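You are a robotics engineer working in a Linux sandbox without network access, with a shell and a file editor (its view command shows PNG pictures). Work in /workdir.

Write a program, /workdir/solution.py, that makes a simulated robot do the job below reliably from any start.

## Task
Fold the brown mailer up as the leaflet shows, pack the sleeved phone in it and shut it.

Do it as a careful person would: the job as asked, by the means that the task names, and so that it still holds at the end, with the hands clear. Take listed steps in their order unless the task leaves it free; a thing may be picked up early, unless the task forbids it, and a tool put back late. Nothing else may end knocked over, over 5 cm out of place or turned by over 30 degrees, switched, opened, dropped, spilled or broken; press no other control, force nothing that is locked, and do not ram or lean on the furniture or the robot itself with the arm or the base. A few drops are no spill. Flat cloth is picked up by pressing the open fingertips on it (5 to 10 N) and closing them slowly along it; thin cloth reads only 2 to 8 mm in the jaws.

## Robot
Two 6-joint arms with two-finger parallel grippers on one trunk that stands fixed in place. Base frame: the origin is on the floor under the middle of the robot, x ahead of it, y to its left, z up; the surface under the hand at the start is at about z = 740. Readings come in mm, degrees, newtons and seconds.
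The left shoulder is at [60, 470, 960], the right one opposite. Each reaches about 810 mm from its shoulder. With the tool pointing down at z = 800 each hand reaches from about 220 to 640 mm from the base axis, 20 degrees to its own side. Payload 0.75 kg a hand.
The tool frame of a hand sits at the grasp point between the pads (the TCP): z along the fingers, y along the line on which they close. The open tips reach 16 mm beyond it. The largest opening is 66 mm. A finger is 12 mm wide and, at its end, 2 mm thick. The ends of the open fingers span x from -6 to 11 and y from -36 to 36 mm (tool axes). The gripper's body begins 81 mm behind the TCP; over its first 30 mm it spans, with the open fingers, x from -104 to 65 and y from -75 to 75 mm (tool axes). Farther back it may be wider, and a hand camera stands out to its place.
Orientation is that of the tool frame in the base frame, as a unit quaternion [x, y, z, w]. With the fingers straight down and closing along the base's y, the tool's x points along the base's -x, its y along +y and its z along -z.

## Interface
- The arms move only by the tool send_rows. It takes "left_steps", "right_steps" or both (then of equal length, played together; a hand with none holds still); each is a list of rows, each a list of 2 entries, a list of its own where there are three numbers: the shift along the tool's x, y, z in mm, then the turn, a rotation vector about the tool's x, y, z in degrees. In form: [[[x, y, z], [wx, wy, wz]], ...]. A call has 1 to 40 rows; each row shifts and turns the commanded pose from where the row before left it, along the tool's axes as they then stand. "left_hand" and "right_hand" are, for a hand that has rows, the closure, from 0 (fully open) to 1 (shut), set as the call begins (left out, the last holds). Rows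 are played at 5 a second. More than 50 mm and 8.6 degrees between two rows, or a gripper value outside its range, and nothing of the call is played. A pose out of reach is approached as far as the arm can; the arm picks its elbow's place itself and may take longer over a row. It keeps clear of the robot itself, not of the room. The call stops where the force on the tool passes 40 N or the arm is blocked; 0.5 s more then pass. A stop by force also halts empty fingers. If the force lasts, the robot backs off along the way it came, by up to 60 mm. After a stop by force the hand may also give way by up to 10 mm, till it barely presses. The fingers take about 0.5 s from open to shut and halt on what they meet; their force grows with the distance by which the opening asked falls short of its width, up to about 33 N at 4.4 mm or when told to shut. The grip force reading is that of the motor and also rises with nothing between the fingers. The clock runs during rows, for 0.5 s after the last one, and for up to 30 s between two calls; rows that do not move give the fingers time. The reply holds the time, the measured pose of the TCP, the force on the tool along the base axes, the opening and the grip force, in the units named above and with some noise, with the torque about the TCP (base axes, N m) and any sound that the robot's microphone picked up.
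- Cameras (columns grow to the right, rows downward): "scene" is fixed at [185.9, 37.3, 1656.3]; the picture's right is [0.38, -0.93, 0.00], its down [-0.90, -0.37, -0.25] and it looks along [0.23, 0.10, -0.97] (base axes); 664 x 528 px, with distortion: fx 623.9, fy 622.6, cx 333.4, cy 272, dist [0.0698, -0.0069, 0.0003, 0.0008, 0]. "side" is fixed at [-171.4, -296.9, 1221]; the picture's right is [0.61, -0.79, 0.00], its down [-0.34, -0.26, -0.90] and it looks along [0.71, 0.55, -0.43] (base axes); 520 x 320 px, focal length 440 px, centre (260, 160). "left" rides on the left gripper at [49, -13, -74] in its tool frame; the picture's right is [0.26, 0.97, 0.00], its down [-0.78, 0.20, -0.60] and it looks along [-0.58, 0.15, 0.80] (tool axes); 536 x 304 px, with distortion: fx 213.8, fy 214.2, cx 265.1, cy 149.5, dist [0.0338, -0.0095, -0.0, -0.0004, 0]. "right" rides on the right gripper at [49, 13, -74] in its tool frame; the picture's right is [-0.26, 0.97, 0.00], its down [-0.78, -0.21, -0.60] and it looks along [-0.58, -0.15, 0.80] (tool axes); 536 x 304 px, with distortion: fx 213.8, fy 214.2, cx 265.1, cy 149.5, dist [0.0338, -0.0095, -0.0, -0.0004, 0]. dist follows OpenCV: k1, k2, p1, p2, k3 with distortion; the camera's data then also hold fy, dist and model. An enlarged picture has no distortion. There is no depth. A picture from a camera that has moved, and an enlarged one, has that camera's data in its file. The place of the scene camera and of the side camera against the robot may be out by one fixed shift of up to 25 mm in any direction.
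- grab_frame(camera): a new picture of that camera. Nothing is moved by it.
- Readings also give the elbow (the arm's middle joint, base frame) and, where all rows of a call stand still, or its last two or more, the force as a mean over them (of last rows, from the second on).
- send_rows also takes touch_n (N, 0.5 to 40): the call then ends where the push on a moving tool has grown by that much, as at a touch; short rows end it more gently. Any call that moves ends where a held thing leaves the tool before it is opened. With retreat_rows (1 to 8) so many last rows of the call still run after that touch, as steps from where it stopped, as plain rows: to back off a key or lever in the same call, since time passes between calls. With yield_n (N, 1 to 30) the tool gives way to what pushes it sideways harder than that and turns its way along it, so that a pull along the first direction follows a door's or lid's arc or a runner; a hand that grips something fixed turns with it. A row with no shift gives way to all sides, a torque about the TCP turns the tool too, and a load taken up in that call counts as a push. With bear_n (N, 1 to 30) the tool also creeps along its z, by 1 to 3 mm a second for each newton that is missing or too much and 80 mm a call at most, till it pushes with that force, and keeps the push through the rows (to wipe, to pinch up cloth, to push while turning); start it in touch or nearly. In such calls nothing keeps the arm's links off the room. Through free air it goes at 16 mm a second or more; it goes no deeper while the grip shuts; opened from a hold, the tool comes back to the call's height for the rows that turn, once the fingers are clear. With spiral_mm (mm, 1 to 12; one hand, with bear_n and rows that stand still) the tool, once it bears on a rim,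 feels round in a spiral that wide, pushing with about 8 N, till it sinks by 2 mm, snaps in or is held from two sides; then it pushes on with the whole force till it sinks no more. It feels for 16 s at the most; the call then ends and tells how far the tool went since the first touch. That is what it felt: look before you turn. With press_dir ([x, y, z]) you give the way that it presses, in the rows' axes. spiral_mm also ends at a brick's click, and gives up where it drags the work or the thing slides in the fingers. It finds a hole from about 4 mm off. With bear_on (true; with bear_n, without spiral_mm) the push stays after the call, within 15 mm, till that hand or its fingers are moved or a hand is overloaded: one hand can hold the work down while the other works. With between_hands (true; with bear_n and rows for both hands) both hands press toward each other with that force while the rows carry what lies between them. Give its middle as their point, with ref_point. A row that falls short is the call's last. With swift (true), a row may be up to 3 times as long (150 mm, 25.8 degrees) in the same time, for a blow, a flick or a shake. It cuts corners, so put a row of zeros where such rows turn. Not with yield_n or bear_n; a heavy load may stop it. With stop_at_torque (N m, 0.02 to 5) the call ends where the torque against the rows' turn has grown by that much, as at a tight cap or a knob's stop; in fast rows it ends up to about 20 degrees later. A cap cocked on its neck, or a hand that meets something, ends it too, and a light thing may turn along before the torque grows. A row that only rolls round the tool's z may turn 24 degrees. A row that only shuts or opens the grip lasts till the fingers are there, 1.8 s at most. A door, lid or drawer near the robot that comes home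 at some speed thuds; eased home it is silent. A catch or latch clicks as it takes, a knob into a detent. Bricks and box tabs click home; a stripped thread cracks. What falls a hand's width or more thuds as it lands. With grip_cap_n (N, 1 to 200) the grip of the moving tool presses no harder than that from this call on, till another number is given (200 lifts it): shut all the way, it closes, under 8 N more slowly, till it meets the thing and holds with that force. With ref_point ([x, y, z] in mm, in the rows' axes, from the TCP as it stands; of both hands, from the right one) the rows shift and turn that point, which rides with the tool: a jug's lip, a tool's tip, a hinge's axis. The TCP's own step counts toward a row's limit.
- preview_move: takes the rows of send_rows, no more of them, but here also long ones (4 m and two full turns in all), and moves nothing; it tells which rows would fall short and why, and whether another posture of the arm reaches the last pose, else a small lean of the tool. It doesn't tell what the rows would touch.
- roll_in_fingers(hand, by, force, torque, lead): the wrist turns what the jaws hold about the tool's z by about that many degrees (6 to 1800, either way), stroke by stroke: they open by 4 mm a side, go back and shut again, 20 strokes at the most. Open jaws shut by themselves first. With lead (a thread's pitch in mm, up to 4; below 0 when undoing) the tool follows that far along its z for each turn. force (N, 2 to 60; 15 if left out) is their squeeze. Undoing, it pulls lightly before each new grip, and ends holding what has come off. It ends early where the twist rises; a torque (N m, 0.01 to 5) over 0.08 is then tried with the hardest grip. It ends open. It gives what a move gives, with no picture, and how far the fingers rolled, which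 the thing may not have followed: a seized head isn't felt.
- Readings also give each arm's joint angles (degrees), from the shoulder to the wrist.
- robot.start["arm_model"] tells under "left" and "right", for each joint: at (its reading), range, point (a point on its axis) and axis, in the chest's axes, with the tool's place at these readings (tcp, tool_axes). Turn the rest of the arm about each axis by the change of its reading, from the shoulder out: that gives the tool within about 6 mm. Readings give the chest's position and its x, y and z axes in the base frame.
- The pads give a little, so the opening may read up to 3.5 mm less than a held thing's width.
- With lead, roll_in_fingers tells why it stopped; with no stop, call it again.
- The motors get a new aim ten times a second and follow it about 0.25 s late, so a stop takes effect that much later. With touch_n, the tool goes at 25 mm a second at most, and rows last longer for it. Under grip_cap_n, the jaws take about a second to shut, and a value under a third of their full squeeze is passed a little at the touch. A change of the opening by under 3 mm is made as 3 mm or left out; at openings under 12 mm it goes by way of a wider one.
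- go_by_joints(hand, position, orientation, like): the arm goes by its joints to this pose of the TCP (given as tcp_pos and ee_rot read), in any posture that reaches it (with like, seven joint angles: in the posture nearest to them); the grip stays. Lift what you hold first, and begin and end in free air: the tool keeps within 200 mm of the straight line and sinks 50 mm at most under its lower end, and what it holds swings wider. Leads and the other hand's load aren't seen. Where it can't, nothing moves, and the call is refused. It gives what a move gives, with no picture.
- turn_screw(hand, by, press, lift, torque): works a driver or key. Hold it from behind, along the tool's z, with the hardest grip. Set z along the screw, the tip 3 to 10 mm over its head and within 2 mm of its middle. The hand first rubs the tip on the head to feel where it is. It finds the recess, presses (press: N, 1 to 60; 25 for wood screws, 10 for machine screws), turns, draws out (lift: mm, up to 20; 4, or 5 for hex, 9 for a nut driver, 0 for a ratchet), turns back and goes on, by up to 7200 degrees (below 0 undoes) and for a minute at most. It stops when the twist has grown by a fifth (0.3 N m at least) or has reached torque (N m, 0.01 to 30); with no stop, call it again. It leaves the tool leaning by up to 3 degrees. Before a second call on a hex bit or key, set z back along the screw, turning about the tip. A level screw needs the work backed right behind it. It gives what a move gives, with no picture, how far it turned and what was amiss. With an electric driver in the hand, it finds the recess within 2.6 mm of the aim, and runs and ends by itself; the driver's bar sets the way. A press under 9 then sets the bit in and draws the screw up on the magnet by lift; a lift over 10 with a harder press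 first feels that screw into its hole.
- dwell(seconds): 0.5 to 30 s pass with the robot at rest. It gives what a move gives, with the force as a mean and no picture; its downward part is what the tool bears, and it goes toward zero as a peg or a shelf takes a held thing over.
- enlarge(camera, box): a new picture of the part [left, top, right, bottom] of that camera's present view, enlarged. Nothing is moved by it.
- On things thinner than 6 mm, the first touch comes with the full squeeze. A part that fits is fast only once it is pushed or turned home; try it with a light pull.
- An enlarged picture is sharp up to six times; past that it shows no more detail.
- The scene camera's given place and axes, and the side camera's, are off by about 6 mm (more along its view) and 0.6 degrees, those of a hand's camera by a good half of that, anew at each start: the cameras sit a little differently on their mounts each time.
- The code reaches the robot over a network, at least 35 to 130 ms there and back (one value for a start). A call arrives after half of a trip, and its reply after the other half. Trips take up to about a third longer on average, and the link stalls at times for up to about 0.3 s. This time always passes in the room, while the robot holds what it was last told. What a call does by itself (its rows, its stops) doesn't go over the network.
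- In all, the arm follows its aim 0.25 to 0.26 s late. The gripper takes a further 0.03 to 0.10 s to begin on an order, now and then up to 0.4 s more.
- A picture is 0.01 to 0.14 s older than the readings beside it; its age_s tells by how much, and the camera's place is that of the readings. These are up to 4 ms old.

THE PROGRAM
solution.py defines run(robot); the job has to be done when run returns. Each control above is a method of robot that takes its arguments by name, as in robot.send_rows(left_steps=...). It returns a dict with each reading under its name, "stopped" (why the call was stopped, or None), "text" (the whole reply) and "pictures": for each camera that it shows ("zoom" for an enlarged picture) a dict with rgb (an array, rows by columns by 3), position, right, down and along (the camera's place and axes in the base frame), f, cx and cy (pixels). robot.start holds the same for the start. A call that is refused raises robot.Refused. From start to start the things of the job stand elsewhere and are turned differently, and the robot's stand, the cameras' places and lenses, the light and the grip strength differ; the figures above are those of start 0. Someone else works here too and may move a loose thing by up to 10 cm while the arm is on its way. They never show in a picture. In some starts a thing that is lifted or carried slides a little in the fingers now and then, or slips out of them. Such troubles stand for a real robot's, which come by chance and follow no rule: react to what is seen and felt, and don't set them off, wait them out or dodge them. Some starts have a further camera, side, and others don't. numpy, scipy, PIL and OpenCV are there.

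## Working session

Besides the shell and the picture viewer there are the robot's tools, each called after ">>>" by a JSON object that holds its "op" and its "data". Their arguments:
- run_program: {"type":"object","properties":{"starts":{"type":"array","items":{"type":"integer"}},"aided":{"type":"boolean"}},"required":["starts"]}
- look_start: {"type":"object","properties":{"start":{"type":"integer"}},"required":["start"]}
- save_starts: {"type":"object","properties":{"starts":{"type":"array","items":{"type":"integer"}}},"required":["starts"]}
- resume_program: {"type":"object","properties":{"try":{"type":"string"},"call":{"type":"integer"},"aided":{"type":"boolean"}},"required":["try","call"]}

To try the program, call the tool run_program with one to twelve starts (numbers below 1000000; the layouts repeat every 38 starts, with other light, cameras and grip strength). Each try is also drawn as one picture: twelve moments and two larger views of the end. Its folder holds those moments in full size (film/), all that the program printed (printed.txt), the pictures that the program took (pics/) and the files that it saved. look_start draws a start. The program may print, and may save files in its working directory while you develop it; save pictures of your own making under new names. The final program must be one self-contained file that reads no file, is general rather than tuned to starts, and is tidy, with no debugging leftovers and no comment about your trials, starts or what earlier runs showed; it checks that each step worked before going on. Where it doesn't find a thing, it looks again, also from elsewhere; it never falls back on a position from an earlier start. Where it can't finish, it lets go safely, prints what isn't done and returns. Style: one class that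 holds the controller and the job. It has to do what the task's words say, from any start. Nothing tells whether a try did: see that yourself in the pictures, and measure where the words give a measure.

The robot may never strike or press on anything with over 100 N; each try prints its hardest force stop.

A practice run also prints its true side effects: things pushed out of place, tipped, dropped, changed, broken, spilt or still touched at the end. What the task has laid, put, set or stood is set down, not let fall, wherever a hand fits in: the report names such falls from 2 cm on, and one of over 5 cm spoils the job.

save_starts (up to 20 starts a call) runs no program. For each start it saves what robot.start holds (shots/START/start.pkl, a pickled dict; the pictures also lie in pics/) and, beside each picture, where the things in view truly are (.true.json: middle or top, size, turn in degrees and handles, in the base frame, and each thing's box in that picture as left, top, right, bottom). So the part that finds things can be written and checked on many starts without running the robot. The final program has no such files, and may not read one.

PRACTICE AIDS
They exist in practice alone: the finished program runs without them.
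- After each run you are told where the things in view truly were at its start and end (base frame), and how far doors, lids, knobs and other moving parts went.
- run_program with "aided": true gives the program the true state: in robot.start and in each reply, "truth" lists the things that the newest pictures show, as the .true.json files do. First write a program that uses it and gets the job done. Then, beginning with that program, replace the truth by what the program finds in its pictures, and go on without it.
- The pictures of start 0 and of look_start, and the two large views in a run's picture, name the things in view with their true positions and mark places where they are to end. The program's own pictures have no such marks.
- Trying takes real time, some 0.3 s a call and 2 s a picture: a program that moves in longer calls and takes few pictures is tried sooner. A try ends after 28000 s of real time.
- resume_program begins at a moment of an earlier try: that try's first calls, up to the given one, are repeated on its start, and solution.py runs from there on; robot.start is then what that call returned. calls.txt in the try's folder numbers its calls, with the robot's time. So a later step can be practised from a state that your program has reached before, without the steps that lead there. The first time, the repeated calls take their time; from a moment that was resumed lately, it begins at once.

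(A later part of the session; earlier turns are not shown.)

```bash
cd /workdir; ls; wc -l src/*
```

```text
dev
leaf.png
m0.png
m1.png
m2.png
montage.py
ortho.png
pics
runs
shots
solution.py
src
src_ctx12
src_ctx14
src_ctx15
src_ctx16a
src_ctx16b
src_ctx17
src_ctx18
start0
v.png
v2.png
view
  294 src/a_base.py
  305 src/b_vision.py
  250 src/c_motion.py
  206 src/d_look.py
  435 src/e_ops.py
  162 src/f_lid.py
  291 src/g_job.py
    4 src/z_tail.py
 1947 total
```

```bash
cd /workdir; cat src/e_ops.py
```

```text
    # ------------------------------------------------------------ holding and sliding things

    def at(self, position, axes, point=TIP):
        """Tool pose from a position and axes in the mailer's frame."""
        return self.box @ place(position, axes, point)

    def along(self, vector):
        """A vector or axes of the mailer's frame in base axes."""
        return self.box[:3, :3] @ np.asarray(vector, float)

    def frame(self, name, **angles):
        """The frame of a panel, with some creases at other angles than they now have."""
        return panel_frames(self.box, {**self.angle, **angles})[name]

    def latched(self, hand):
        return f'{hand} outer' in self.fixed

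    def hold(self, hand, position, axes, opening=OPEN, force=14):
        """Hold the mailer down with the fingertips, at a position in its frame."""
        corners = [np.array([u, v * (opening / 2 + 2), TIP[2]]) for u in (-2.5, 9.5) for v in (-1, 1)]
        low = min((axes @ corner)[2] for corner in corners)
        self.contact[hand] = np.mean([corner for corner in corners if (axes @ corner)[2] < low + .1], axis=0)
        target = self.at(position, axes, self.contact[hand])
        self.enter(hand, above(target, 50), opening)
        self.press(hand, target, force)

    def hold_side(self, hand):
        """Hold the mailer down by the side flap next to a hand, be it flat or latched."""
        s = END[hand]
        self.hold(hand, (s * 88, 0, RIM) if self.latched(hand) else (s * 112, 0, CARD), aim(90 + s * 90, 45), 40)

    def keep_clear(self, poses, angles):
        """Poses of the mailer, shifted to keep its raised parts off the robot's stand and all of it off the
        leaflet. Where it is too narrow between the two, they are taken to a lane farther left."""
        def limits(box):
            x, y, z = apply(box, outline).T
            most = (np.interp(y, ACROSS, self.far) + LEAFLET_LEAN * (z - TABLE) - x).min() - 10
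            return (STAND_FRONT - 4 - x[z > TABLE + 20]).max(initial=-200), most

        def aside(lane):
            return [pose((0, max(0, lane - box[1, 3]), 0)) @ box for box in poses]

        def cost(lane):
            return lane + 20 * max(0, *(least - most for least, most in map(limits, aside(lane))))

        outline = carried(frame_stack(np.eye(4), angles)[EDGE_PANEL], EDGE_POINT)
        rightmost = round(min(LANE, *(box[1, 3] for box in poses)))
        poses = aside(min(range(LANE, rightmost - 11, -10), key=cost))
        return [pose((max(least, min(0, most)), 0, 0)) @ box for box, (least, most) in zip(poses, map(limits, poses))]

    def route(self, goal):
        """Poses that turn the mailer about its middle on its way to a goal."""
        middle = pose(BLANK_MIDDLE)
        poses = self.keep_clear([p @ inv(middle) for p in between(self.box @ middle, goal @ middle)], self.angle)
        legs = [(a, b) for a, b in zip([self.box] + poses, poses + [goal]) if not near(a, b, 1, .2)]
        return [self.box] + [p for a, b in legs for p in between(a, b, 12, 4)[1:]]

    def best_lean(self, hand, spot, route):
        """The lean of a hand that leaves most room while it stays on a spot of the mailer, and that room."""
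        probes = np.linspace(0, len(route) - 1, 4).astype(int)
        rooms = {lean: min(12, self.room(hand, self.finger_track(hand, spot, route, lean, probes)))
                 for lean in (8, 16, 26, 36)}
        return max(rooms.items(), key=lambda item: item[1])

    def finger_track(self, hand, spot, route, lean=None, picks=None):
        """Tool poses that keep the fingertips on a spot of the mailer along a route, or some picks of it."""
        lean = lean or self.best_lean(hand, spot, route)[0]
        boxes, midway = route if picks is None else [route[i] for i in picks], yaw_of(route[len(route) // 2])
        places = [(apply(box, spot), wrap(yaw_of(box) - midway)) for box in boxes]
        return [place(position, upright(hand, position, heading, lean)) for position, heading in places]

    def slide_blank(self, goal):
        """Drag the flat blank with both hands toward a goal, as far as one hold allows.
        Where only one hand reaches it, that hand pulls it closer."""
        def usable(hand):
            return [spot for spot in spots if min(apply(box, spot)[0] for box in route) > self.edge + 20
                    and self.best_lean(hand, spot, route)[1] > 5]

        def drag(holds):
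            self.drag({hand: self.finger_track(hand, spot, route) for hand, spot in holds})

        inside = cv2.erode(np.uint8(BLANK > 0), square(57), borderValue=0)
        spots = [(x, y, CARD) for x in range(-168, 169, 28) for y in range(-84, 226, 28)
                 if inside[2 * (y + BLANK_CORNER[1]), 2 * (x + BLANK_CORNER[0])]]
        whole, turn = self.route(goal), abs(wrap(yaw_of(goal) - yaw_of(self.box)))
        for part in np.array([1, .7, .4, .2]) * min(1, 75 / max(1, turn)):
            route = whole[:max(2, round(part * len(whole)))]
            middle = route[len(route) // 2]
            gaps = {pair: apply(middle, pair[0]) - apply(middle, pair[1])
                    for pair in itertools.product(*map(usable, HANDS))}
            pairs = [(min(gap[1], 280) - .5 * abs(gap[0]), pair) for pair, gap in gaps.items() if gap[1] > 200]
            if pairs:
                drag(zip(HANDS, max(pairs)[1]))
                return
        route = self.route(pose(apply(goal, BLANK_MIDDLE) - apply(self.box, BLANK_MIDDLE)) @ self.box)
        choices = [(norm(spot - BLANK_MIDDLE), (hand, spot)) for hand in HANDS for spot in usable(hand)]
        if not choices:
            raise Trouble('the blank is out of reach')
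        drag([min(choices)[1]])

    def tow(self, route):
        """Drag the mailer along a route with a hand on each of its side flaps."""
        tracks = {}
        for hand, s in END.items():
            spot = (s * 88, -6, 52) if self.latched(hand) else (s * 112, -6, 7)
            ways = [[box @ place(spot, aim(90 + s * turn, 44)) for box in route] for turn in (90, 110, 130)]
            tracks[hand] = max(ways, key=lambda track: min(4, self.room(hand, track)))
        self.drag(tracks, 9, 0)

    def drag(self, tracks, force=7, opening=12):
        """Press on the mailer and slide it, each hand along its track, to the end or till a fingertip drops off."""
        def height(hand):
            return apply(self.where(hand), TIP)[2]

        for hand, track in tracks.items():
            self.contact[hand] = TIP
            self.enter(hand, above(track[0], 30), opening, out=50, up=60)
            self.press(hand, track[0], force)
        for first in range(0, min(map(len, tracks.values())) - 1, 6):
            commands, heights = {}, {hand: height(hand) for hand in tracks}
            for hand, track in tracks.items():
                lift = heights[hand] - apply(track[first], TIP)[2]
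                poses = [above(target, lift) for target in track[first:first + 7]]
                moves = np.diff([p[:3, 3] for p in poses], axis=0)
                forces = [force * (.6 * move / max(1, norm(move)) - (0, 0, 1)) for move in moves]
                path = [self.solve(hand, p) for p in poses[1:]]
                commands[hand] = self.commands(hand, path + path[-1:], forces + forces[-1:])
            self.send(commands)
            if any(height(hand) < heights[hand] - 2 for hand in tracks):
                break
        self.dbg('dragged', 'left')
        self.dbg('dragged', 'right')
        for hand in tracks:
            self.set_gate(hand, 50, 90)
            self.leave(hand, up=25)

    def grip_track(self, hand, spot, azimuth, route):
        """Tool poses that hold a thing by a wall, at a spot in its frame, along a route, and the room they leave."""
        def tool(thing, heading, lean):
            position = apply(thing, spot)
            return place(position, upright(hand, position, yaw_of(thing) + heading, lean))

        tracks = [[tool(thing, azimuth + turn, lean) for thing in route] for lean in (0, 6, 12) for turn in (0, 180)]
        return max(((track, min(12, self.room(hand, track))) for track in tracks), key=lambda way: way[1])

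    def carry(self, hand, track, squeeze=15, opening=30):
        """Take a thing by a wall and slide it along a track."""
        self.enter(hand, above(track[0], 50), opening, out=60, up=50)
        self.glide(hand, track[0], 10)
        self.stay(hand, 7, grip=0, grip_cap_n=squeeze)
        self.dbg('gripped', hand)
        self.follow(hand, track)
        self.stay(hand, 4, grip=opening - 6, grip_cap_n=FULL_SQUEEZE)
        self.shift(hand, (0, 0, 50), 12)
        self.set_gate(hand, 80, 50)
        self.leave(hand)

    def carry_tray(self, goal, avoid):
        """Slide the tray by a side of its rim that is well away from some points."""
        def merit(grip):
            spot = apply(self.tray, grip[0])
            return min(norm(avoid[:, :2] - spot[:2], axis=1).min(), 40) + grip[1] / 6 - .05 * spot[1]

        grips = [((x * 63, y * 93, 5.5), 90 * abs(x)) for x, y in ((1, 0), (-1, 0), (0, 1), (0, -1))]
        track, _ = self.grip_track('right', *max(grips, key=merit), between(self.tray, goal))
        self.carry('right', track, 30, 24)

    # ------------------------------------------------------------ bending flaps

    def pry(self, hand, crease, inward, roll, width, lifted=0):
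        """Pinch a flat flap between its edge and a fingertip behind its crease, and tip it up off the table.
        `crease` is a point on the crease, `inward` the azimuth from the flap's edge toward it, and `lifted` the angle
        that the flap has already. The hand first rocks from one fingertip to the other, to get both down."""
        def tilt(angle):
            return place(pivot, self.along(aim(inward, 90 + angle, roll)), self.contact[hand])

        def heights():
            return apply(self.where(hand), [fingertip(finger, opening) for finger in (inner, -inner)])[:, 2]

        def gripping():
            return self.reply[hand + '_gripper_force'] > 3

        way = np.array([cos(inward), sin(inward), 0])
        inner, opening = np.sign(aim(inward, 90, roll)[:, 1] @ way), width + 11
        weight, squeeze = PRY_EFFORTS[self.slips % len(PRY_EFFORTS)]
        self.slips += 1
        self.contact[hand] = fingertip(inner, opening)
        start = self.at((*crease, CARD) + 4 * way, aim(inward, 91, roll), self.contact[hand])
        self.enter(hand, above(start, 30), opening, out=60)
        self.press(hand, start, 16)
        self.dbg('pressed', hand)
        pivot, inner_height = apply(self.wanted(hand), self.contact[hand]), heights()[0]
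        self.follow(hand, [above(tilt(a), opening * sin(max(0, -4 - a))) for a in steps(1, -8, 1.5)])
        touch_heights, level = (inner_height, heights()[1]), -8
        for _ in range(2):
            level -= math.degrees((np.diff(heights() - touch_heights)[0] + .2) / opening)
            self.glide(hand, tilt(level), 2, 1)
        self.stay(hand, 9, self.along(3 * way - (0, 0, weight)), grip=width - 12, grip_cap_n=squeeze)
        self.dbg('pinched', hand)
        if self.opening(hand) < width - 8:
            raise Trouble('the fingers missed the edge of the flap')
        self.contact[hand] = fingertip(inner, self.opening(hand))
        last = level + 3
        self.follow(hand, [tilt(a) for a in steps(level, last, .3)])
        self.dbg('lifted', hand)
        for angle, seconds in ((23, 4), (31, 9)):
            ahead = [a for a in steps(last, angle + level - lifted, .6) if self.room(hand, [tilt(a)]) > 1]
            if ahead and gripping():
                self.follow(hand, [tilt(a) for a in ahead])
                self.dbg('lifted', hand)
                self.wait(seconds)
                last = ahead[-1]
        if gripping():
            self.slips = 0
        self.dbg('held', hand)
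        self.follow(hand, [tilt(a) for a in steps(last, last / 2, 2)])
        self.bear(hand, (0, 0, -2), 3)
        self.stay(hand, 3, (0, 0, 3), grip=opening, grip_cap_n=FULL_SQUEEZE)
        self.force[hand] = NO_FORCE
        self.back_off(hand, 40, 10)
        self.leave(hand)

    def raise_flap(self, hand, crease, inward, axes, edge, first, last, force, opening=30, overlap=7, further=None):
        """Get a finger behind the edge of a flap and carry the flap round its crease, from one angle to another.
        `edge` gives the edge's span for an angle. `further` may go on from there, and gives the way back."""
        def at(angle):
            slope = max(angle, dip)
            a, z = edge(angle) - MID * np.array([sin(angle), cos(angle)])
            tip = min(overlap, (z - 4.5) / sin(dip))
            return self.at((*crease, z - tip * sin(slope)) + (a + tip * cos(slope)) * way, axes, point)

        way = np.array([cos(inward), sin(inward), 0])
        outer = -np.sign(axes[:, 1] @ (way + (0, 0, 1)))
        dip = atan2(-outer * axes[:, 1] @ way, -outer * axes[2, 1])
        self.contact[hand] = point = fingertip(outer, opening)
        axis, size = self.along(way), max(3, 250 / norm(edge(0)))
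        outside = pose(-40 * axis) @ at(first)
        self.enter(hand, above(outside, 15 + overlap), opening, out=30)
        self.glide(hand, above(outside, 7), 8)
        self.creep(hand, at(first), 4, 1, NO_FORCE, 3, touch_n=20)
        self.dbg('under', hand)
        angles = steps(first, last, size)
        forces = [force * min(1, (a - first) / 12) * (sin(a) * axis + (0, 0, cos(a))) for a in angles]
        extra = self.bend(hand, [at(a) for a in angles], forces, 4)
        self.follow(hand, [pose(extra) @ at(last)])
        self.dbg('there', hand)
        way_back = further() if further else []
        self.wait(12)
        self.dbg('held', hand)
        self.stay(hand, 3, NO_FORCE)
        for target in way_back + [at(last)]:
            self.glide(hand, target, 8, 3)
        self.follow(hand, [at(a) for a in steps(last, max(first, .5 * last), size)])
        self.shift(hand, -15 * axis + (0, 0, 10))
        self.dbg('off', hand)
        self.shift(hand, (0, 0, 15 + overlap))
        self.set_gate(hand, 60, 60)
        self.leave(hand)

    def push_round(self, hand, name, spot, axes, last, force, finger=0, opening=0):
        """Push a flap round its crease, past where it is to stand, and let it spring back.
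        `axes` gives the tool's axes for an angle of the flap."""
        def frame(angle):
            return self.frame(name, **{name: angle})

        def at(angle):
            return touching(frame(angle), spot, self.along(axes(angle)), finger, opening)

        first = self.angle[name]
        start = at(first - 17)
        self.contact[hand] = fingertip(finger, opening)
        self.enter(hand, start @ pose((0, 0, -45)), 2 * opening, out=60, up=50)
        self.glide(hand, start, 10, touch_n=20)
        self.stay(hand, 3, grip=opening)
        angles = steps(first - 17, last, 6)
        forces = [force * np.clip((a - first) / 30, 0, 1) * frame(a)[:3, 2] for a in angles]
        extra = self.bend(hand, [at(a) for a in angles], forces, 4)
        self.follow(hand, [pose(extra) @ at(last)])
        self.wait(10)
        self.dbg('held', hand)
        self.force[hand] = NO_FORCE
        self.follow(hand, [at(a) for a in steps(last, .47 * last, 6)])
        self.back_off(hand, 45, 25)
        self.dbg('off', hand)
        self.set_gate(hand, 60, 50)
        self.leave(hand)

    def fold_front_ear(self, hand):
        """Straddle the ear and push it low down, so that the wall is not tipped in and the ear does not dig in."""
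        def axes(angle):
            heading = -90 - s * np.interp(angle, (-90, -40, 10, 80), (150, 90, 90, 0))
            return leaning(s * np.interp(angle, (10, 80), (0, 8)), np.interp(angle, (50, 120), (-6, 0)), heading)

        s = END[hand]
        self.push_round(hand, f'{hand} front ear', (s * 128, -65, 0), axes, 147, 2, s, 24)

    def fold_back_ear(self, hand):
        """Push the ear from the side, under the wing of the lid."""
        def axes(angle):
            return leaning(s * 44, np.interp(angle, (100, 150), (0, -10)), -90)

        s = END[hand]
        self.push_round(hand, f'{hand} back ear', (s * 128, 70, 0), axes, 148, 2)

    def lid_edge(self, back):
        """The span of the tuck flap's edge for an angle of the back wall."""
        return span((WALL, LID, TUCK), (back, self.angle['lid'], self.angle['tuck']))

    def raise_back(self, hand, force):
        """Carry the back wall over by the edge of the lid, then bear on the wall itself."""
        def further():
            stops = [touching(self.frame(name, back=136), (-10, y, 0), self.along(axes))
                     for name, y in (('lid', 170), ('back', 93))]
            for stop in stops:
                self.creep(hand, stop, 6, 1, (0, 0, -2), 3)
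            self.bear(hand, force * self.along((0, -.35, -.94)), 5)
            self.wait(12)
            self.dbg('borne', hand)
            return stops[::-1]

        axes = aim(-5, 58)
        self.raise_flap(hand, (-10, HALF_WIDTH), -90, axes, self.lid_edge, self.angle['back'], 134, 1.5,
                        opening=0, overlap=22, further=further)

    def raise_side(self, hand):
        """Carry a side flap up against the ears and over, and set its top crease under the back of a finger."""
        def edge(total):
            return span((WALL, TOP, INNER), [np.interp(total, totals, crease) for crease in shapes.T])

        def axes(lean):
            return leaning(s * lean, 0, -90 + s * 10)

        def further():
            self.contact[hand] = back = np.array([3.5, -np.sign(axes(52)[2, 1]) * 25.4, -6])
            self.creep(hand, self.at((s * 86.5, -14, 49), axes(52), back), 3, 2, self.along((-s * 2, 0, -8)), 2)
            self.bear(hand, self.along((-s * 7, 0, -27)), 5)
            self.dbg('borne', hand)
            return []

        s = END[hand]
        _, top, inner = loose = [self.angle[name] for name in SIDE_FLAP[hand]]
        shapes = np.array([loose, (90, top + 8, inner + 6), (90, max(60, top + 9), max(45, inner + 7))])
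        totals = shapes.sum(1)
        self.raise_flap(hand, (s * HALF_LENGTH, -14), 90 + s * 90, axes(42), edge, totals[0], totals[2], 3.5,
                        overlap=16, further=further)

    # ------------------------------------------------------------ latching a side wall

    def roll_over(self, hand):
        """Roll the top of a side flap over the ears, till the double wall stands between the fingers.
        The flap's shape is told by the total of its three creases' angles."""
        def shape(total):
            return [np.interp(total, (first, 205, 232, 270), crease) for crease in shapes.T]

        def touch(total):
            lengths = (WALL, TOP, np.interp(total, (215, 245), (24, 36)))
            return span(lengths, shape(total)) - MID * np.array([sin(total), cos(total)])

        def push(total):
            return sin(total) * inward + (0, 0, cos(total))

        def at(total, lean=22, opening=48):
            a, z = touch(total)
            return self.at((s * (HALF_LENGTH - a), -8, z), leaning(s * lean, -7, -90), fingertip(inner, opening))

        s = END[hand]
        inward, inner = self.along((-s, 0, 0)), -s * np.sign(leaning(0, 0, -90)[0, 1])
        loose = np.array([self.angle[name] for name in SIDE_FLAP[hand]])
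        first = min(200, loose.sum())
        tight = np.minimum(90, loose + (205 - first) * np.array([.45, .4, .15]))
        shapes = np.array([loose, tight, (90, 90, 52), (90, 90, 90)])
        self.contact[hand] = fingertip(inner, 48)
        self.enter(hand, pose(-22 * inward + (0, 0, 30)) @ at(first), 48, out=30, up=40)
        self.glide(hand, pose(-22 * push(first)) @ at(first), 8)
        self.glide(hand, at(first), 6)
        totals = steps(first, 205, 6)
        forces = [4 * min(1, 1.3 * (total - first) / (205 - first)) * push(total) for total in totals]
        self.bend(hand, [at(total) for total in totals], forces, 3)
        for total, lean, down in ((205, 20, 4), (218, 16, 4), (232, 10, 4), (245, 0, 3)):
            a, z = touch(total)
            opening = max((a - wall[0] + MID) * cos(lean) + (z - wall[1]) * sin(lean)
                          for wall in (span((r,), shape(total)[:1]) for r in (z - 28 * sin(lean), WALL)))
            self.force[hand] = (90 - tight[0]) / 8 * inward - (0, 0, down)
            self.glide(hand, at(total, lean, opening), 3, 2, grip=opening + 2)
            self.dbg(f'roll {total}', hand)

    def astride(self, hand, lean=0, z=15):
        """Tool pose with a side wall between the fingers."""
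        s = END[hand]
        return self.at((s * (90.5 - .2 * abs(lean)), -8, z), leaning(s * lean, -7, -90))

    def pinch_wall(self, hand):
        """Pinch a double wall. Its tabs rub over the base, so the hand rocks to lift the inner wall along;
        once they are over their slots, the fingers ease off and stroke the wall down."""
        self.contact[hand], self.force[hand] = TIP, NO_FORCE
        for squeeze in (15, 18, 22, 28):
            self.glide(hand, self.astride(hand, -5, 14), 2, 2, grip=0, grip_cap_n=8)
            self.dbg('leant', hand)
            self.stay(hand, 5, grip=0, grip_cap_n=squeeze)
            self.dbg('pinched', hand)
            self.glide(hand, self.astride(hand, 6, 16), 1, 1)
            self.dbg('rocked', hand)
            if self.opening(hand) < 11.5:
                break
        else:
            raise Trouble('the double wall did not close')
        self.glide(hand, self.astride(hand, -3), 1, 1, grip=0, grip_cap_n=16)
        self.dbg('back', hand)
        for squeeze in (12, 9):
            self.stay(hand, 10, (0, 0, -18), grip=0, grip_cap_n=squeeze)
            self.dbg('pulled', hand)
        self.bear(hand, NO_FORCE, grip=26, grip_cap_n=FULL_SQUEEZE)
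        self.dbg('opened', hand)
        self.shift(hand, (0, 0, 58), 12, grip=OPEN)

    def seat_tabs(self, hand):
        """Press the top of a double wall flat, and along it till both of its tabs have clicked."""
        s = END[hand]
        for y in (-4, 16, -26):
            top = self.at((s * 86.7, y, 49), leaning(s * 2, -14 - .3 * max(y, 0), -90))
            self.glide(hand, above(top, 18), grip=0)
            self.stay(hand, 3)
            if self.opening(hand) > 2:
                raise Trouble('the double wall has sprung open')
            self.press(hand, top, 14)
            self.stay(hand, 6, (0, 0, -22))
            self.dbg('pressed', hand)
            self.stay(hand, 3, NO_FORCE)
            self.shift(hand, (0, 0, 18), 12)
            self.dbg('seated', hand)
            if self.clicks >= 2:
                break
        self.set_gate(hand, 80, 60, top)
        self.leave(hand)
```

```bash
cd /workdir; cat src/g_job.py
```

```text
    # ------------------------------------------------------------ the job

    def attempt(self, what, done, step, look, tries=8):
        """Repeat a step, and look at its result, till it has worked."""
        for number in range(tries):
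            if done():
                return
            if number:
                print(f'{what}: once more')
            try:
                step()
            except (Trouble, self.robot.Refused) as trouble:
                print(f'{what}: {trouble}')
                self.withdraw()
            look()
        if not done():
            raise GiveUp(f'could not {what}')

    def fold(self, what, creases, least, step, dragged=()):
        """Bend some creases till their angles add up to enough; others may be dragged along."""
        self.attempt(what, lambda: sum(self.angle[name] for name in creases) >= least, step,
                     lambda: self.look(*creases, *dragged))

    def station(self, x, y, mm=14, degrees=5):
        """Bring the mailer to a place where its lid points away from the robot:
        by its front wall with one hand or the other, if the lid leaves room for that, else with both hands."""
        def step():
            route, wall = self.route(goal), inv(self.box) @ self.frame('front')
            rightward = wrap(yaw_of(self.box) + 90) > 30 or y < self.box[1, 3] - 20
            for hand in HANDS[::-1] if rightward else HANDS:
                track, room = self.grip_track(hand, apply(wall, (END[hand] * 30, -78, MID)), 0, route)
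                if room > 0 and self.lid_edge(self.angle['back'])[0] < 27 and hand not in failed:
                    failed.add(hand)
                    self.carry(hand, track)
                    failed.clear()
                    break
            else:
                failed.clear()
                self.tow(route)
            self.box = goal

        failed = set()
        goal, = self.keep_clear([on_table(x, y, -90)], self.angle)
        self.attempt('move the mailer', lambda: near(self.box, goal, mm, degrees), step, self.look)

    def park_tray(self):
        """Slide the tray aside, out of the way of the flaps."""
        def goal():
            width = apply(self.tray, TRAY)[:, 1].max() - self.tray[1, 3]
            x, y = np.clip(self.tray[0, 3], 360, 400), min(self.tray[1, 3], -222 - width)
            return on_table(x, y, yaw_of(self.tray))

        def step():
            self.find_phone()
            if not self.tray_moved:
                self.tray_place = self.tray
            phone = [(x, y, 0) for x in (-28, 0, 28) for y in np.linspace(-63, 63, 9)]
            self.carry_tray(goal(), np.vstack([apply(self.phone, phone), apply(self.box, EDGE_POINT)]))
            self.tray_moved = True

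        self.find_tray()
        self.tray_place = self.tray
        self.attempt('slide the tray aside', lambda: near(self.tray, goal(), 14, 14), step, self.find_tray)

    def lay_blank(self, mm, degrees):
        """Bring the flat blank to the middle of the table, with its lid to the left."""
        goal, = self.keep_clear([on_table(345, 8, 0)], {'front': 90})
        self.attempt('lay the blank ready', lambda: near(self.box, goal, mm, degrees),
                     lambda: self.slide_blank(goal), self.find_blank, 16)

    def prepare(self):
        """Learn the room and the arms, clear the middle of the table and lay the blank there."""
        for hand in sorted(HANDS, key=lambda hand: -SIDE[hand] * self.where(hand)[1, 3]):
            self.jump(hand, self.rest_pose(hand))
        self.find_blank()
        self.find_limits()
        self.survey(1)
        self.find_limits()
        self.park_tray()
        self.find_blank()
        self.lay_blank(12, 4)
        self.survey(3)

    def raise_walls(self):
        """Stand the front and back walls up. The tuck flap is tipped up too, as a handle for the back wall."""
        def lift_front():
            self.lay_blank(26, 8)
            hand = 'left' if self.box[1, 3] > 45 else 'right'
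            self.pry(hand, (SIDE[hand] * 45, -HALF_WIDTH), 90, 90, WALL)

        def lift_tuck():
            self.pry('left', (0, TUCK_CREASE), -90, -90, TUCK)

        def raise_front():
            self.hold('left', (0, 0, CARD), aim(-90, 45))
            self.raise_flap('right', (-25, -HALF_WIDTH), 90, aim(90, 48, 90), lambda angle: span((WALL,), (angle,)),
                            self.angle['front'], 145, 6.2)
            self.leave('left', 20)

        def lift_back():
            self.hold('right', (0, 8, CARD), aim(90, 55))
            self.raise_flap('left', (0, HALF_WIDTH), -90, aim(-90, 48, -90), self.lid_edge,
                            self.angle['back'], 90, 1.6, overlap=20)
            self.leave('right', 20)

        def raise_back():
            nonlocal rounds
            self.station(318, np.clip(self.box[1, 3], 70, LANE), 12, 4)
            self.hold('right', (118, -6, CARD), aim(180, 43), 18)
            self.raise_back('left', 19 + rounds)
            self.leave('right', 10)
            rounds += 1

        rounds = 0
        self.fold('lift the front wall', ['front'], 8, lift_front)
        self.fold('lift the tuck flap', ['tuck'], 8, lift_tuck)
        self.fold('raise the front wall', ['front'], 78, raise_front, ['left front ear', 'right front ear'])
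        self.fold('lift the back wall', ['back'], 30, lift_back)
        # A back wall that leans out tilts its ears up, and they would prop the tops of the side walls.
        self.attempt('raise the back wall', lambda: self.angle['back'] >= max(83, 89 - 2 * rounds), raise_back,
                     lambda: self.look('back', 'left back ear', 'right back ear'))

    def fold_ears(self):
        """Fold the four ears in, while the other hand holds the mailer."""
        def step():
            self.station(368, 15, 16, 6)
            self.hold_side(OTHER[hand])
            push(hand)
            self.leave(OTHER[hand], 10)

        for hand in HANDS[::-1]:
            for wall, push in (('back', self.fold_back_ear), ('front', self.fold_front_ear)):
                ear = f'{hand} {wall} ear'
                self.angle[ear] = min(self.angle[ear], 0)   # raising a wall only bends its ears outward
                self.fold(f'fold the {ear}', [ear], 72, step)

    def fold_side(self, hand):
        """Stand a side flap up, roll it over the ears and latch its tabs in the base."""
        def look():
            self.look_at_side(hand)

        def total():
            return sum(self.angle[name] for name in flap)

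        def rolled():
            return self.angle[f'{hand} outer'] >= 80

        def lift():
            self.station(350, 20 + s * 20)
            self.pry(hand, (s * INNER_CREASE, -8), 90 + s * 90, -s * 90, INNER, max(0, total()))

        def stand():
            nonlocal creased
            self.attempt(f'lift the {hand} side flap', lambda: total() >= 8, lift, look)
            self.station(350, 20 + s * 20, 20, 6)
            self.hold(other, (-s * 32, -8, CARD), leaning(-s * 22, -5, -90), 0)
            self.raise_side(hand)
            self.leave(other, 10)
            creased = True

        def latch():
            nonlocal creased
            self.attempt(f'raise the {hand} side wall', lambda: rolled() or creased and total() >= 85, stand, look)
            creased = False                                 # a wall that springs open has its top creased anew
            self.station(350, 20 + s * 20, 20, 6)
            self.hold_side(other)
            if rolled():
                self.enter(hand, self.astride(hand, z=65), 34, out=60, up=30)
                self.glide(hand, self.astride(hand), 8)
            else:
                self.clicks = 0
                self.roll_over(hand)
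            self.pinch_wall(hand)
            self.seat_tabs(hand)
            self.leave(other, 10)

        def press_home():
            nonlocal pressed
            self.hold(hand, (s * 81, 0, 46), aim(90 + s * 90, 32), 40, 20)
            self.leave(hand, 10)
            pressed = True

        s, other, flap = END[hand], OTHER[hand], SIDE_FLAP[hand]
        creased = pressed = False
        self.attempt(f'latch the {hand} side wall', lambda: rolled() and self.clicks >= 2, latch, look)
        for name in flap + [f'{hand} front ear', f'{hand} back ear']:
            self.angle[name] = 90
            self.fixed.add(name)
        self.attempt(f'press the {hand} side wall home', lambda: pressed, press_home, self.look)

    def fold_sides(self):
        for hand in HANDS[::-1]:
            self.fold_side(hand)

    def pack_phone(self):
        """Bring the mailer near the tray and move the phone into it."""
        def inside():
            return (abs(apply(inv(self.box), self.phone[:3, 3])[:2]) < (30, 28)).all()

        def step():
            self.station(365, -5)
            self.find_phone(170)
            self.pack('right')

        def look():
            self.look()
            self.find_phone()

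        self.find_phone()
        self.attempt('pack the phone', inside, step, look)

    def is_shut(self):
        return self.angle['lid'] >= 86 and self.angle['tuck'] >= 78

    def shut_lid(self):
        """Bend the wings and the tuck flap of the lid, and shut it with all three inside."""
        def wing():
            self.station(365, 0, 25, 8)
            self.clamp_lid(OTHER[hand])
            self.fold_wing(hand)
            self.unclamp(OTHER[hand])

        def bend():
            self.station(370, -8, 14, 6)
            self.bend_tuck('right', next(angles))

        def lower():
            self.station(370, -8, 18, 7)
            self.hold('left', (-89, -27, RIM), aim(0, 45), 30)
            self.lower_lid('right')

        def shut():
            self.station(366, -8, 30, 12)
            if self.angle['lid'] <= LID_CAUGHT:
                self.hold_hinge('left')
                self.look('lid')
                self.tuck_in('right')
            else:
                self.hold('right', (20, -30, RIM), aim(180, 60), 40, 10)
                self.wait(10)
                self.leave('right', 10)

        angles = itertools.count(94, 4)
        for hand in HANDS:
            self.fold(f'bend the {hand} wing', [f'{hand} wing'], 78, wing)
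        self.look('tuck', 'lid')
        self.fold('bend the tuck flap', ['tuck'], 41, bend, ['lid'])
        self.fold('lower the lid', ['lid'], 28, lower)
        self.attempt('shut the lid', self.is_shut, shut, lambda: self.look('lid', 'tuck'))

    def return_tray(self):
        """Slide the mailer out of the tray's place, and the tray back."""
        def make_room():
            goal = on_table(self.box[0, 3], clear + 15, yaw_of(self.box))
            self.drag({'left': self.finger_track('left', (0, 0, 47), between(self.box, goal))}, 10)
            self.box = goal

        def home():
            half_turns = round((yaw_of(self.tray) - yaw_of(self.tray_place)) / 180)
            return self.tray_place @ pose(turn=rot(z=180 * half_turns))

        clear = apply(self.tray_place, TRAY)[:, 1].max() + 140
        self.attempt('slide the mailer aside', lambda: self.box[1, 3] > clear, make_room, self.look)
        self.find_tray()
        self.attempt('slide the tray back', lambda: near(self.tray, home(), 14, 14),
                     lambda: self.carry_tray(home(), self.box[None, :3, 3]), self.find_tray)

    def inspect(self):
        self.look('lid', 'tuck')
        if not self.is_shut():
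            raise Trouble('the lid has come open')

    def run(self):
        """Do the whole job; if it cannot be finished, let go and tell what is left."""
        stages = {'make room for the work': self.prepare,
                  'raise the front and back walls': self.raise_walls,
                  'fold the ears in': self.fold_ears,
                  'latch the side walls': self.fold_sides,
                  'pack the phone': self.pack_phone,
                  'shut the lid': self.shut_lid,
                  'put the tray back': self.return_tray,
                  'see that the lid stays shut': self.inspect}
        try:
            for what, stage in list(stages.items()):
                stage()
                del stages[what]
            print('The phone is packed and the mailer is shut.')
        except Exception as trouble:
            print(f'Gave up: {trouble}. Not done: {", ".join(stages)}.')
            self.withdraw()
```

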